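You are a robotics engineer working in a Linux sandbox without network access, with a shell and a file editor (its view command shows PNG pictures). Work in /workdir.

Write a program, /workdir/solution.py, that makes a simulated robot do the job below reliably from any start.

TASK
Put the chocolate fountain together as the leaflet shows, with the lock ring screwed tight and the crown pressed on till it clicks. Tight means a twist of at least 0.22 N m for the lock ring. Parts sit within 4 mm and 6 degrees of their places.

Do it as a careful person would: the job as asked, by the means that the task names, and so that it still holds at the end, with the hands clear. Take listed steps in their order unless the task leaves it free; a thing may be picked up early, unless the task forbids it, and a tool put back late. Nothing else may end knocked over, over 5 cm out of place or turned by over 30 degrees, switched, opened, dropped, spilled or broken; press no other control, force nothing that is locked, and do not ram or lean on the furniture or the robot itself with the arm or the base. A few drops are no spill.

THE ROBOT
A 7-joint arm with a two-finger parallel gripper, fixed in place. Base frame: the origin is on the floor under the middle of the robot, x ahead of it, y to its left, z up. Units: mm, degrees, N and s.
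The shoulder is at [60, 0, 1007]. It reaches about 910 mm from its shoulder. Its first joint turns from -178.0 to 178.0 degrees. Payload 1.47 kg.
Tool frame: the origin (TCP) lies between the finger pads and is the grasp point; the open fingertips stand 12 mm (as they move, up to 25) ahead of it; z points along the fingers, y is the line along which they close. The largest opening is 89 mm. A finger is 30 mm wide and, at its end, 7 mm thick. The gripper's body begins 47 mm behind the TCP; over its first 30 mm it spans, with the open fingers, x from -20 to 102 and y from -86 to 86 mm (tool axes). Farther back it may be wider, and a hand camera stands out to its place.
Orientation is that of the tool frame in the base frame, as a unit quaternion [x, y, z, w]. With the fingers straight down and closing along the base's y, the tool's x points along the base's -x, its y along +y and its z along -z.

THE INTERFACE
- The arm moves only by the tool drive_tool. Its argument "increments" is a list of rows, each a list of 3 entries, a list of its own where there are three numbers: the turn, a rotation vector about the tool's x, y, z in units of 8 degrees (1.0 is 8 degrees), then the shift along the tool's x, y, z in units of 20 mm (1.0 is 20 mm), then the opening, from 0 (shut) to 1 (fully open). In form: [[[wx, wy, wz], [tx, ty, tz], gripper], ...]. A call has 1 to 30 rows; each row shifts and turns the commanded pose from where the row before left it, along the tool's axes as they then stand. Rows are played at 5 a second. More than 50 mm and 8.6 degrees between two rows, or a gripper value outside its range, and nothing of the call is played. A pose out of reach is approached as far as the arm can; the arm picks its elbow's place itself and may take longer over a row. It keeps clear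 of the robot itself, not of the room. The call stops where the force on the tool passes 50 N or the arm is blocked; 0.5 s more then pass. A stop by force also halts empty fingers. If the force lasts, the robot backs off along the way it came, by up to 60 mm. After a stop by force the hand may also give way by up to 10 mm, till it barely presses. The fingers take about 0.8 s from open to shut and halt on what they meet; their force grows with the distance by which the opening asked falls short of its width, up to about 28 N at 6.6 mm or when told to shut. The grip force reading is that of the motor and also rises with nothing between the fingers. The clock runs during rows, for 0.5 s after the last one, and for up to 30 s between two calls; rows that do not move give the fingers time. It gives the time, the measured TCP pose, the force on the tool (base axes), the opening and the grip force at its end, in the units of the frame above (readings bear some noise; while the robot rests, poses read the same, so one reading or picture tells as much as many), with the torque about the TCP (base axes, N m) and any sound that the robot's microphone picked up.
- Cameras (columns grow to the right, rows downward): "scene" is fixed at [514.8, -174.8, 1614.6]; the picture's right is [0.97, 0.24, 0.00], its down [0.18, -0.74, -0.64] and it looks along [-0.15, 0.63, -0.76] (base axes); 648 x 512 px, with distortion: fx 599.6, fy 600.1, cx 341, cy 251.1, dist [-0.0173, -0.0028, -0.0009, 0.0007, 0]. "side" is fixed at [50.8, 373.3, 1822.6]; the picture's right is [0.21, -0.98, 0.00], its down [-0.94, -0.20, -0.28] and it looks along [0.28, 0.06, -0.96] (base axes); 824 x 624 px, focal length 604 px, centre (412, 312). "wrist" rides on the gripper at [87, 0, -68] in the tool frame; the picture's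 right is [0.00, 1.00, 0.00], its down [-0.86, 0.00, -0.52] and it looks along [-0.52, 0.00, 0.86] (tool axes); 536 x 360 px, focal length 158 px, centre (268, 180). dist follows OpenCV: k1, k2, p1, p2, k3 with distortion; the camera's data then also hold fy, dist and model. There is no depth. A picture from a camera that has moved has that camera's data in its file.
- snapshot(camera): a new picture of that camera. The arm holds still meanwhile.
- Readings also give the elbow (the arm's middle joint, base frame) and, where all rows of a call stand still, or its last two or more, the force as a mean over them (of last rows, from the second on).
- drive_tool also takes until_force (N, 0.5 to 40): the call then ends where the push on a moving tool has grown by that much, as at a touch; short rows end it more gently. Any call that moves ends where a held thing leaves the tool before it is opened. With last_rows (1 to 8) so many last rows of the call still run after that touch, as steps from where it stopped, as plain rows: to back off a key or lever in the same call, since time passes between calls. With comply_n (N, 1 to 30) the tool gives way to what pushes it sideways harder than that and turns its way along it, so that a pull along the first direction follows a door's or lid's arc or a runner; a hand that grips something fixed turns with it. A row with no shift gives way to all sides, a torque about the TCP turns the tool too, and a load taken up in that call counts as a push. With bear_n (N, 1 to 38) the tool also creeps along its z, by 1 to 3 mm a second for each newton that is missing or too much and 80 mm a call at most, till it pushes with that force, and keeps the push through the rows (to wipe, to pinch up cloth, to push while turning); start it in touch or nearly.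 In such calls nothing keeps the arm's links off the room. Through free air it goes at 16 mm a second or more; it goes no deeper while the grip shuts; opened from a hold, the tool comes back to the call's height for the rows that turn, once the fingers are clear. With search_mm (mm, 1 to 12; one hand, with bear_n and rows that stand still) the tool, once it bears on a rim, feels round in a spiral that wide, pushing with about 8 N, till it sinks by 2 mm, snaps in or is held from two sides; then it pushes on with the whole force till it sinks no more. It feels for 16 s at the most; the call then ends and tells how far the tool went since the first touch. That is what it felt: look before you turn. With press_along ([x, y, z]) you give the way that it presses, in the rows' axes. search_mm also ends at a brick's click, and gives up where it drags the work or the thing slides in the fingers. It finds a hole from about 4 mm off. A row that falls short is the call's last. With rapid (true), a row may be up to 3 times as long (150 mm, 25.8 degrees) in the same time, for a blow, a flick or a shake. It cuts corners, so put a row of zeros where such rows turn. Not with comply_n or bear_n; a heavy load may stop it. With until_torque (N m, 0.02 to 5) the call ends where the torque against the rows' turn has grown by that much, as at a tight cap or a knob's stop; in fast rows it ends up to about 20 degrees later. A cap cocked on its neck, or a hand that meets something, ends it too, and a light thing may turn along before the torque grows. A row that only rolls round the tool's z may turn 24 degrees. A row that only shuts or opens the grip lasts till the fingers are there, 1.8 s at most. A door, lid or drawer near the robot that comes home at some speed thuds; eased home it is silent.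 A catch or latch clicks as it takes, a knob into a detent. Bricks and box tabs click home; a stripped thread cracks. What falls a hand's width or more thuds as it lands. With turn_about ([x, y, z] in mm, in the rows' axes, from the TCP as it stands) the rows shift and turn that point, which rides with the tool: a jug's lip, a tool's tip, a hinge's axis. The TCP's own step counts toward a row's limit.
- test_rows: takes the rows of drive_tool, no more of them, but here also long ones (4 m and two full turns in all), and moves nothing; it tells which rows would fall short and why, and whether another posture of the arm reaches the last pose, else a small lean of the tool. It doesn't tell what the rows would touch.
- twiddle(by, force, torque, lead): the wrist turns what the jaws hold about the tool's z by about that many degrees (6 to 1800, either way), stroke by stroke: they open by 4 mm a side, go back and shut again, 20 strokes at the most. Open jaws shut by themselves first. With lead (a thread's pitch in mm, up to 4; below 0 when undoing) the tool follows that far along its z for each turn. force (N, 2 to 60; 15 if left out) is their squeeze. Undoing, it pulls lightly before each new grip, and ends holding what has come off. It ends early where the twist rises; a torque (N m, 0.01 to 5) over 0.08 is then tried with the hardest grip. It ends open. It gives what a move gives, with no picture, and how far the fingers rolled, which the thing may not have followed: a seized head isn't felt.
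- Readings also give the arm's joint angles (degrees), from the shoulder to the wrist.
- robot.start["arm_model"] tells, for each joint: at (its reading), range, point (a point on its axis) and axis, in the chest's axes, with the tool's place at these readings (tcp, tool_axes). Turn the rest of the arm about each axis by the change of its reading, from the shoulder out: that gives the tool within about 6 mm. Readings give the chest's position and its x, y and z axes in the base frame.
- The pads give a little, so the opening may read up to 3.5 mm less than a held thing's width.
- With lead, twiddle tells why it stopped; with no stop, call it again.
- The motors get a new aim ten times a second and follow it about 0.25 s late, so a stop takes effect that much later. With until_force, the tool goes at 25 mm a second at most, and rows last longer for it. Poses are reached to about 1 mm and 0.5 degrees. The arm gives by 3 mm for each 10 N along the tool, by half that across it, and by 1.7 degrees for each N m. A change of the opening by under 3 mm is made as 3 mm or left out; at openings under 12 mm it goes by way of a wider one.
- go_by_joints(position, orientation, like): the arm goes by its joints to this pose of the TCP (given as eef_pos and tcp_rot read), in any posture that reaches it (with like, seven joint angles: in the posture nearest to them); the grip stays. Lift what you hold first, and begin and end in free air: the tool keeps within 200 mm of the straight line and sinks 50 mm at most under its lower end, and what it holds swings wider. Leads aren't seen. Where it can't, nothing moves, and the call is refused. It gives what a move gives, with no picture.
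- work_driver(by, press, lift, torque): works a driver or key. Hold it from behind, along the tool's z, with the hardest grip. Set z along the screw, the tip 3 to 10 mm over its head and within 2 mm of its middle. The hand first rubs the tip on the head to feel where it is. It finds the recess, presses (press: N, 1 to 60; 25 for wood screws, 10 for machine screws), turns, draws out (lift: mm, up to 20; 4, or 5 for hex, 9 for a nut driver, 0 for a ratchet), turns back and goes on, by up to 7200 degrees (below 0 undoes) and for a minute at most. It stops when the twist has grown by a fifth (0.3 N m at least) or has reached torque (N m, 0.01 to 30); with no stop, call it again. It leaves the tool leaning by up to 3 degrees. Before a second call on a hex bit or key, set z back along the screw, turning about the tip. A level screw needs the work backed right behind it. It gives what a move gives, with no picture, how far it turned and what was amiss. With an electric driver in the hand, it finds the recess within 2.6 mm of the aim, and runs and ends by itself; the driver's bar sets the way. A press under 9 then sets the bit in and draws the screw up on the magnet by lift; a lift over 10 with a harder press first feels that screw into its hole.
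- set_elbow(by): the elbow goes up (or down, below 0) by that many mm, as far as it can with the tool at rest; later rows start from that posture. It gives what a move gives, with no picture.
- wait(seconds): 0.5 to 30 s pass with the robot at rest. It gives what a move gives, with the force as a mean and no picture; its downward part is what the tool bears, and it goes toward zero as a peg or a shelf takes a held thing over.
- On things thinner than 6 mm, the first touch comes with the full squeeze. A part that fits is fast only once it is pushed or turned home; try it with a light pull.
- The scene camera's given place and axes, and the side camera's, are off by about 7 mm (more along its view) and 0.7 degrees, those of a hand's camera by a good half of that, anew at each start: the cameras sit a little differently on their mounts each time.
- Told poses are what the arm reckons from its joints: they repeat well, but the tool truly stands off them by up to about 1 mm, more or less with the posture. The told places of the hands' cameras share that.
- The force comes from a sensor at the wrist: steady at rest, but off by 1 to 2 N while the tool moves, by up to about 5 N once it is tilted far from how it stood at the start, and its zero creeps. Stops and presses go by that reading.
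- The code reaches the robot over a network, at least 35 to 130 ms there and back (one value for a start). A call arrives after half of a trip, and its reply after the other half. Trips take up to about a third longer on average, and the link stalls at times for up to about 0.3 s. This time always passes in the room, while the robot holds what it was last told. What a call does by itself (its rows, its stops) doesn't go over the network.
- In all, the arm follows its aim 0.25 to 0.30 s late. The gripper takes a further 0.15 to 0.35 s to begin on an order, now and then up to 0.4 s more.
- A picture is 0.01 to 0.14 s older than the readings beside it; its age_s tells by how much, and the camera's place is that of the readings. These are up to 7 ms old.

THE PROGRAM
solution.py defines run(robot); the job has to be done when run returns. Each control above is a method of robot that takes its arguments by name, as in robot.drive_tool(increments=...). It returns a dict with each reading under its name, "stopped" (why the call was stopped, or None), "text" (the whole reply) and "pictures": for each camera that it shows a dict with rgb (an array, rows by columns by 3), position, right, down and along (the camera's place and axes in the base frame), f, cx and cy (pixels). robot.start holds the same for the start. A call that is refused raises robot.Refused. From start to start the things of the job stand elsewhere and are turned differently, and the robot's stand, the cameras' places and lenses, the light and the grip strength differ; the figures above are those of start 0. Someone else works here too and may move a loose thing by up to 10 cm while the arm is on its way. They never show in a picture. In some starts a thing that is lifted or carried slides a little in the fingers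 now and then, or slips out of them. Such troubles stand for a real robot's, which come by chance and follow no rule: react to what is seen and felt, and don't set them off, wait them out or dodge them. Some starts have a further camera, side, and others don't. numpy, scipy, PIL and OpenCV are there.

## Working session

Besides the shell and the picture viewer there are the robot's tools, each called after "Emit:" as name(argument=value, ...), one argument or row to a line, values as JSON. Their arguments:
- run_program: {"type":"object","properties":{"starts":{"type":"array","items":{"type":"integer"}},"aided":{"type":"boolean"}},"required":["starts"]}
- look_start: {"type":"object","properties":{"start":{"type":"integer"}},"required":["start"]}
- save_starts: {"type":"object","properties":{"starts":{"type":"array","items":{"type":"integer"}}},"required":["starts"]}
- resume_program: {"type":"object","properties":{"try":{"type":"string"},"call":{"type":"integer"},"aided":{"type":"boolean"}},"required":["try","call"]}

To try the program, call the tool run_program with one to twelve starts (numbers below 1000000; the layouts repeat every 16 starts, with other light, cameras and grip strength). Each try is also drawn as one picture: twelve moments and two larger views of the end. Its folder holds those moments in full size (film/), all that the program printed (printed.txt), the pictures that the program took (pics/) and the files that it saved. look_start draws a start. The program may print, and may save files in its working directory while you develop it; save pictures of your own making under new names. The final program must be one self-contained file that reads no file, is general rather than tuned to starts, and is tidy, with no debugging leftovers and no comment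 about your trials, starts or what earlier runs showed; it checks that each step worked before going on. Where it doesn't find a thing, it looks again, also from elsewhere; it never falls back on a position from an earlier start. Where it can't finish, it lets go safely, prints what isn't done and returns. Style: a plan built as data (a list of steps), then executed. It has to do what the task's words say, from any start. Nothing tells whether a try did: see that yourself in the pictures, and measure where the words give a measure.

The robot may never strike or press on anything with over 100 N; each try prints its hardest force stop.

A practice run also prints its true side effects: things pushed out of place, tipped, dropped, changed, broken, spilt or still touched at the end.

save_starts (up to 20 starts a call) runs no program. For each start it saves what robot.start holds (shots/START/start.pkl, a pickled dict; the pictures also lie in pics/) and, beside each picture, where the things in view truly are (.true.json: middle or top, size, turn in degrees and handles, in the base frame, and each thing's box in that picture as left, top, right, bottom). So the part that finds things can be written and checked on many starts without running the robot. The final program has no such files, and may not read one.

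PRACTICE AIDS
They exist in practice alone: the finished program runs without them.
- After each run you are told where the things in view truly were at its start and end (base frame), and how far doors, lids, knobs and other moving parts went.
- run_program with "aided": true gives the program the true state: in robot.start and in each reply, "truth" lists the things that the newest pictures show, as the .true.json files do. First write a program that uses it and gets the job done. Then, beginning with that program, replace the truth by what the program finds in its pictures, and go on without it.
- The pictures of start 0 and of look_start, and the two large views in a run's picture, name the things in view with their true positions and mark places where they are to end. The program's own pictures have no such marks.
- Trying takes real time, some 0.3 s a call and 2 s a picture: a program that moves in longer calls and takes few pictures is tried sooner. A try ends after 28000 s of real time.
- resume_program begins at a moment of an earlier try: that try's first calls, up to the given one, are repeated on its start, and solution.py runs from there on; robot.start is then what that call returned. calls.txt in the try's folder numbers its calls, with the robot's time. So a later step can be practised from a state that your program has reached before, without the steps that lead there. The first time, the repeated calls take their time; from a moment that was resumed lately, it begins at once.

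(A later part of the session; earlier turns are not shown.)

View /workdir/runs/038_start50008/film.png

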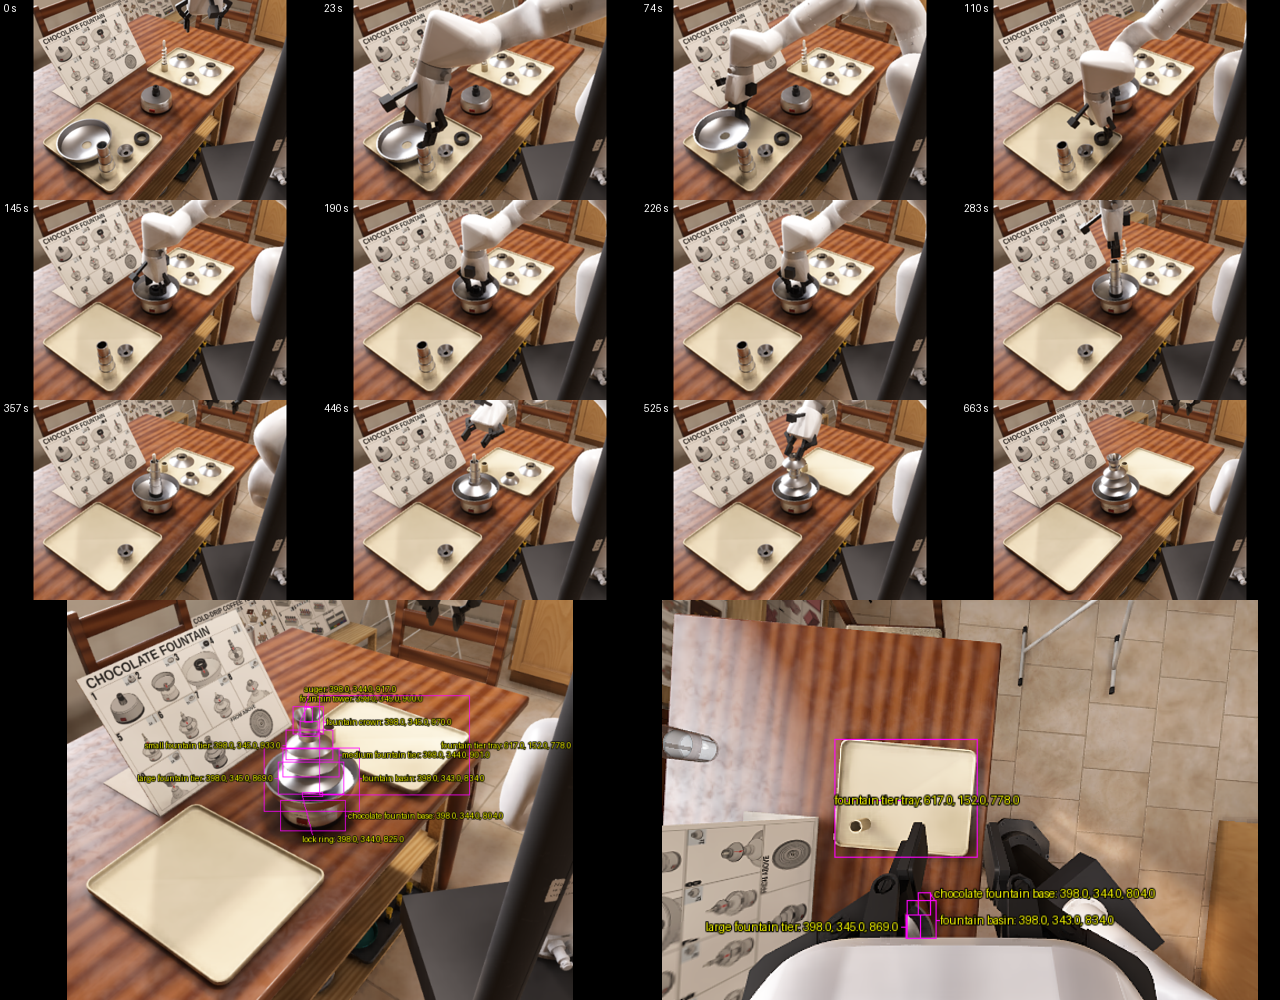

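Emit:
run_program(
  starts=[50012,50013,50014,50015,60012,60013,60014,60015],
)

```text
start 50012: the program ran to its end; ended at 546 s after 284 calls; force stops 0; side effects: none; picture: runs/039_start50012/film.png
truly, at the start (base frame, mm): chocolate fountain base middle [493.0, -66.0, 804.0], turned 50.0 degrees; fountain basin middle [493.0, 275.0, 782.0], turned -86.0 degrees; fountain tower middle [324.0, 347.0, 828.0], turned -86.0 degrees; auger middle [554.0, -269.0, 841.0], turned -90.0 degrees; large fountain tier middle [532.0, -384.0, 777.0], turned -90.0 degrees; medium fountain tier middle [376.0, -394.0, 777.0], turned -90.0 degrees; small fountain tier middle [414.0, -274.0, 777.0], turned -90.0 degrees; lock ring middle [334.0, 183.0, 769.0], turned -86.0 degrees; fountain crown middle [329.0, 265.0, 774.0], turned -86.0 degrees; fountain basin tray middle [439.0, 272.0, 763.0], turned -86.0 degrees
truly, at the end (base frame, mm): chocolate fountain base middle [493.0, -66.0, 804.0], turned 50.0 degrees; fountain basin middle [492.0, -66.0, 834.0], turned -105.0 degrees; fountain tower middle [492.0, -66.0, 900.0], turned -148.0 degrees; auger middle [492.0, -66.0, 917.0], turned -70.0 degrees; large fountain tier middle [492.0, -65.0, 869.0], turned -60.0 degrees; medium fountain tier middle [492.0, -65.0, 901.0], turned -32.0 degrees; small fountain tier middle [493.0, -65.0, 933.0], turned -61.0 degrees; lock ring middle [492.0, -66.0, 825.0], turned -109.0 degrees; fountain crown middle [492.0, -66.0, 970.0], turned -139.0 degrees; fountain tier tray middle [454.0, -344.0, 778.0], turned -90.0 degrees
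lock ring tightened with 0.49 N m
the crown clicked
the fountain is put together

start 50013: the program ran to its end; ended at 525 s after 282 calls; force stops 0; side effects: none; picture: runs/039_start50013/film.png
truly, at the start (base frame, mm): chocolate fountain base middle [377.0, 487.0, 804.0], turned -83.0 degrees; fountain basin middle [163.0, 689.0, 782.0], turned -48.0 degrees; fountain tower middle [-15.0, 641.0, 828.0], turned -48.0 degrees; auger middle [567.0, 350.0, 841.0], turned -43.0 degrees; large fountain tier middle [636.0, 255.0, 777.0], turned -43.0 degrees; medium fountain tier middle [537.0, 134.0, 777.0], turned -43.0 degrees; small fountain tier middle [475.0, 244.0, 777.0], turned -43.0 degrees; lock ring middle [94.0, 518.0, 769.0], turned -48.0 degrees; fountain crown middle [40.0, 579.0, 774.0], turned -48.0 degrees
truly, at the end (base frame, mm): chocolate fountain base middle [377.0, 487.0, 804.0], turned -85.0 degrees; fountain basin middle [378.0, 487.0, 834.0], turned -100.0 degrees; fountain tower middle [377.0, 487.0, 900.0], turned -87.0 degrees; auger middle [378.0, 486.0, 917.0], turned -20.0 degrees; large fountain tier middle [377.0, 488.0, 869.0], turned -10.0 degrees; medium fountain tier middle [378.0, 487.0, 901.0], turned -17.0 degrees; small fountain tier middle [377.0, 488.0, 933.0], turned -31.0 degrees; lock ring middle [377.0, 487.0, 825.0], turned -85.0 degrees; fountain crown middle [377.0, 487.0, 970.0], turned -82.0 degrees; fountain tier tray middle [554.0, 226.0, 778.0], turned -43.0 degrees
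lock ring tightened with 0.57 N m
the crown clicked
the fountain is put together

start 50014: the program ran to its end; ended at 531 s after 283 calls; force stops 0; side effects: none; picture: runs/039_start50014/film.png
truly, at the start (base frame, mm): chocolate fountain base middle [378.0, 461.0, 804.0], turned -80.0 degrees; fountain basin middle [169.0, 684.0, 782.0], turned -55.0 degrees; fountain tower middle [-13.0, 658.0, 828.0], turned -55.0 degrees; auger middle [556.0, 357.0, 841.0], turned -43.0 degrees; large fountain tier middle [625.0, 262.0, 777.0], turned -43.0 degrees; medium fountain tier middle [525.0, 142.0, 777.0], turned -43.0 degrees; small fountain tier middle [464.0, 252.0, 777.0], turned -43.0 degrees; lock ring middle [80.0, 522.0, 769.0], turned -55.0 degrees; fountain crown middle [33.0, 590.0, 774.0], turned -55.0 degrees; fountain basin tray middle [124.0, 652.0, 763.0], turned -55.0 degrees
truly, at the end (base frame, mm): chocolate fountain base middle [377.0, 461.0, 804.0], turned -82.0 degrees; fountain basin middle [378.0, 461.0, 834.0], turned -109.0 degrees; fountain tower middle [377.0, 461.0, 900.0], turned -117.0 degrees; auger middle [378.0, 461.0, 917.0], turned -23.0 degrees; large fountain tier middle [377.0, 461.0, 869.0], turned 2.0 degrees; medium fountain tier middle [377.0, 461.0, 901.0], turned -17.0 degrees; small fountain tier middle [378.0, 461.0, 933.0], turned -35.0 degrees; lock ring middle [378.0, 461.0, 825.0], turned -97.0 degrees; fountain crown middle [377.0, 461.0, 970.0], turned -93.0 degrees; fountain tier tray middle [542.0, 233.0, 778.0], turned -43.0 degrees
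lock ring tightened with 0.56 N m
the crown clicked
the fountain is put together

start 50015: the program ran to its end; ended at 545 s after 292 calls; force stops 0; side effects: none; picture: runs/039_start50015/film.png
truly, at the start (base frame, mm): chocolate fountain base middle [374.0, 549.0, 804.0], turned -24.0 degrees; fountain basin middle [211.0, 707.0, 782.0], turned 139.0 degrees; fountain tower middle [18.0, 676.0, 828.0], turned -47.0 degrees; auger middle [592.0, 417.0, 841.0], turned -53.0 degrees; large fountain tier middle [644.0, 312.0, 777.0], turned -53.0 degrees; medium fountain tier middle [526.0, 210.0, 777.0], turned -53.0 degrees; small fountain tier middle [483.0, 328.0, 777.0], turned -53.0 degrees; lock ring middle [129.0, 555.0, 769.0], turned -47.0 degrees; fountain crown middle [74.0, 616.0, 774.0], turned -47.0 degrees; fountain basin tray middle [155.0, 690.0, 763.0], turned -47.0 degrees
truly, at the end (base frame, mm): chocolate fountain base middle [374.0, 549.0, 804.0], turned -27.0 degrees; fountain basin middle [374.0, 549.0, 834.0], turned 120.0 degrees; fountain tower middle [373.0, 550.0, 900.0], turned -80.0 degrees; auger middle [374.0, 549.0, 917.0], turned -31.0 degrees; large fountain tier middle [373.0, 550.0, 869.0], turned -21.0 degrees; medium fountain tier middle [374.0, 550.0, 901.0], turned -32.0 degrees; small fountain tier middle [373.0, 549.0, 933.0], turned -45.0 degrees; lock ring middle [374.0, 549.0, 825.0], turned -78.0 degrees; fountain crown middle [373.0, 550.0, 970.0], turned -75.0 degrees; fountain tier tray middle [557.0, 297.0, 778.0], turned -53.0 degrees
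lock ring tightened with 0.54 N m
the crown clicked
the fountain is put together

start 60012: the program ran to its end; ended at 613 s after 323 calls; force stops 0; side effects: none; picture: runs/039_start60012/film.png
truly, at the start (base frame, mm): chocolate fountain base middle [493.0, -66.0, 804.0], turned 50.0 degrees; fountain basin middle [493.0, 276.0, 782.0], turned -86.0 degrees; fountain tower middle [324.0, 347.0, 828.0], turned -86.0 degrees; auger middle [554.0, -269.0, 841.0], turned -90.0 degrees; large fountain tier middle [532.0, -384.0, 777.0], turned -90.0 degrees; medium fountain tier middle [376.0, -394.0, 777.0], turned -90.0 degrees; small fountain tier middle [414.0, -274.0, 777.0], turned -90.0 degrees; lock ring middle [334.0, 183.0, 769.0], turned -86.0 degrees; fountain crown middle [329.0, 265.0, 774.0], turned -86.0 degrees; fountain basin tray middle [438.0, 272.0, 763.0], turned -86.0 degrees
truly, at the end (base frame, mm): chocolate fountain base middle [492.0, -65.0, 804.0], turned 47.0 degrees; fountain basin middle [492.0, -65.0, 834.0], turned -106.0 degrees; fountain tower middle [492.0, -65.0, 900.0], turned -152.0 degrees; auger middle [492.0, -66.0, 917.0], turned -70.0 degrees; large fountain tier middle [492.0, -64.0, 869.0], turned -59.0 degrees; medium fountain tier middle [493.0, -65.0, 901.0], turned -33.0 degrees; small fountain tier middle [492.0, -65.0, 933.0], turned -61.0 degrees; lock ring middle [492.0, -65.0, 825.0], turned -113.0 degrees; fountain crown middle [492.0, -65.0, 970.0], turned -97.0 degrees; fountain tier tray middle [454.0, -344.0, 778.0], turned -90.0 degrees
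lock ring tightened with 0.39 N m
trouble: the crown is not where it was
the crown clicked
the fountain is put together

start 60013: the program ran to its end; ended at 538 s after 282 calls; force stops 0; side effects: none; picture: runs/039_start60013/film.png
truly, at the start (base frame, mm): chocolate fountain base middle [377.0, 487.0, 804.0], turned -83.0 degrees; fountain basin middle [163.0, 689.0, 782.0], turned -48.0 degrees; fountain tower middle [-15.0, 641.0, 828.0], turned -48.0 degrees; auger middle [567.0, 350.0, 841.0], turned -43.0 degrees; large fountain tier middle [636.0, 255.0, 777.0], turned -43.0 degrees; medium fountain tier middle [537.0, 134.0, 777.0], turned -43.0 degrees; small fountain tier middle [475.0, 244.0, 777.0], turned -43.0 degrees; lock ring middle [94.0, 518.0, 769.0], turned -48.0 degrees; fountain crown middle [40.0, 579.0, 774.0], turned -48.0 degrees; fountain basin tray middle [122.0, 653.0, 763.0], turned -48.0 degrees
truly, at the end (base frame, mm): chocolate fountain base middle [377.0, 487.0, 804.0], turned -85.0 degrees; fountain basin middle [378.0, 488.0, 834.0], turned -75.0 degrees; fountain tower middle [378.0, 487.0, 900.0], turned -88.0 degrees; auger middle [378.0, 487.0, 917.0], turned -20.0 degrees; large fountain tier middle [378.0, 487.0, 869.0], turned 6.0 degrees; medium fountain tier middle [378.0, 488.0, 901.0], turned -2.0 degrees; small fountain tier middle [378.0, 487.0, 933.0], turned -31.0 degrees; lock ring middle [377.0, 487.0, 825.0], turned -84.0 degrees; fountain crown middle [378.0, 487.0, 970.0], turned -83.0 degrees; fountain tier tray middle [554.0, 226.0, 778.0], turned -43.0 degrees
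lock ring tightened with 0.51 N m
the crown clicked
the fountain is put together

start 60014: the program ran to its end; ended at 612 s after 320 calls; force stops 0; side effects: none; picture: runs/039_start60014/film.png
truly, at the start (base frame, mm): chocolate fountain base middle [378.0, 461.0, 804.0], turned -80.0 degrees; fountain basin middle [169.0, 684.0, 782.0], turned -55.0 degrees; fountain tower middle [-13.0, 658.0, 828.0], turned -55.0 degrees; auger middle [556.0, 357.0, 841.0], turned -43.0 degrees; large fountain tier middle [625.0, 262.0, 777.0], turned -43.0 degrees; medium fountain tier middle [525.0, 142.0, 777.0], turned -43.0 degrees; small fountain tier middle [464.0, 252.0, 777.0], turned -43.0 degrees; lock ring middle [80.0, 522.0, 769.0], turned -55.0 degrees; fountain crown middle [33.0, 590.0, 774.0], turned -55.0 degrees; fountain tier tray middle [542.0, 233.0, 778.0], turned -43.0 degrees; chocolate fountain leaflet middle [573.0, 643.0, 888.0], turned -45.0 degrees
truly, at the end (base frame, mm): chocolate fountain base middle [377.0, 460.0, 804.0], turned -82.0 degrees; fountain basin middle [377.0, 461.0, 834.0], turned -108.0 degrees; fountain tower middle [377.0, 461.0, 900.0], turned -121.0 degrees; auger middle [377.0, 461.0, 917.0], turned -24.0 degrees; large fountain tier middle [377.0, 461.0, 869.0], turned 3.0 degrees; medium fountain tier middle [377.0, 462.0, 901.0], turned -6.0 degrees; small fountain tier middle [377.0, 461.0, 933.0], turned -35.0 degrees; lock ring middle [377.0, 460.0, 825.0], turned -91.0 degrees; fountain crown middle [377.0, 461.0, 970.0], turned -93.0 degrees; fountain tier tray middle [542.0, 233.0, 778.0], turned -43.0 degrees
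trouble: the lock ring is not where it was
lock ring tightened with 0.48 N m
the crown clicked
the fountain is put together

start 60015: the program ran to its end; ended at 661 s after 364 calls; force stops 0; side effects: none; picture: runs/039_start60015/film.png
truly, at the start (base frame, mm): chocolate fountain base middle [374.0, 549.0, 804.0], turned -24.0 degrees; fountain basin middle [211.0, 707.0, 782.0], turned 139.0 degrees; fountain tower middle [18.0, 676.0, 828.0], turned -47.0 degrees; auger middle [592.0, 417.0, 841.0], turned -53.0 degrees; large fountain tier middle [644.0, 312.0, 777.0], turned -53.0 degrees; medium fountain tier middle [526.0, 210.0, 777.0], turned -53.0 degrees; small fountain tier middle [483.0, 328.0, 777.0], turned -53.0 degrees; lock ring middle [129.0, 555.0, 769.0], turned -47.0 degrees; fountain crown middle [74.0, 616.0, 774.0], turned -47.0 degrees; fountain basin tray middle [155.0, 690.0, 763.0], turned -47.0 degrees
truly, at the end (base frame, mm): chocolate fountain base middle [374.0, 549.0, 804.0], turned -24.0 degrees; fountain basin middle [375.0, 548.0, 834.0], turned 146.0 degrees; fountain tower middle [375.0, 549.0, 900.0], turned -82.0 degrees; auger middle [374.0, 549.0, 917.0], turned -36.0 degrees; large fountain tier middle [374.0, 550.0, 869.0], turned -25.0 degrees; medium fountain tier middle [374.0, 549.0, 901.0], turned -32.0 degrees; small fountain tier middle [374.0, 549.0, 933.0], turned -53.0 degrees; lock ring middle [374.0, 549.0, 825.0], turned -76.0 degrees; fountain crown middle [375.0, 549.0, 970.0], turned -77.0 degrees; fountain tier tray middle [557.0, 297.0, 778.0], turned -53.0 degrees
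lock ring tightened with 0.66 N m
trouble: the tower is not where it was
trouble: stopped in row 8: the held thing left the tool; the commanded pose is now the measured one
the crown clicked
the fountain is put together
```

```bash
cd /workdir && cmp solution.py runs/039_start60015/solution.py && cmp solution.py runs/038_start50000/solution.py && echo same; grep -l "held thing left" runs/03[89]_*/printed.txt | wc -l; grep -l "not where it was" runs/03[89]_*/printed.txt | wc -l; grep -h "tightened" runs/03[89]_*/printed.txt | awk '{print $5}' | sort -n | sed -n '1p;$p'; grep -l "crown clicked" runs/03[89]_*/printed.txt | wc -l
```

```text
same
4
4
0.36
0.66
20
```

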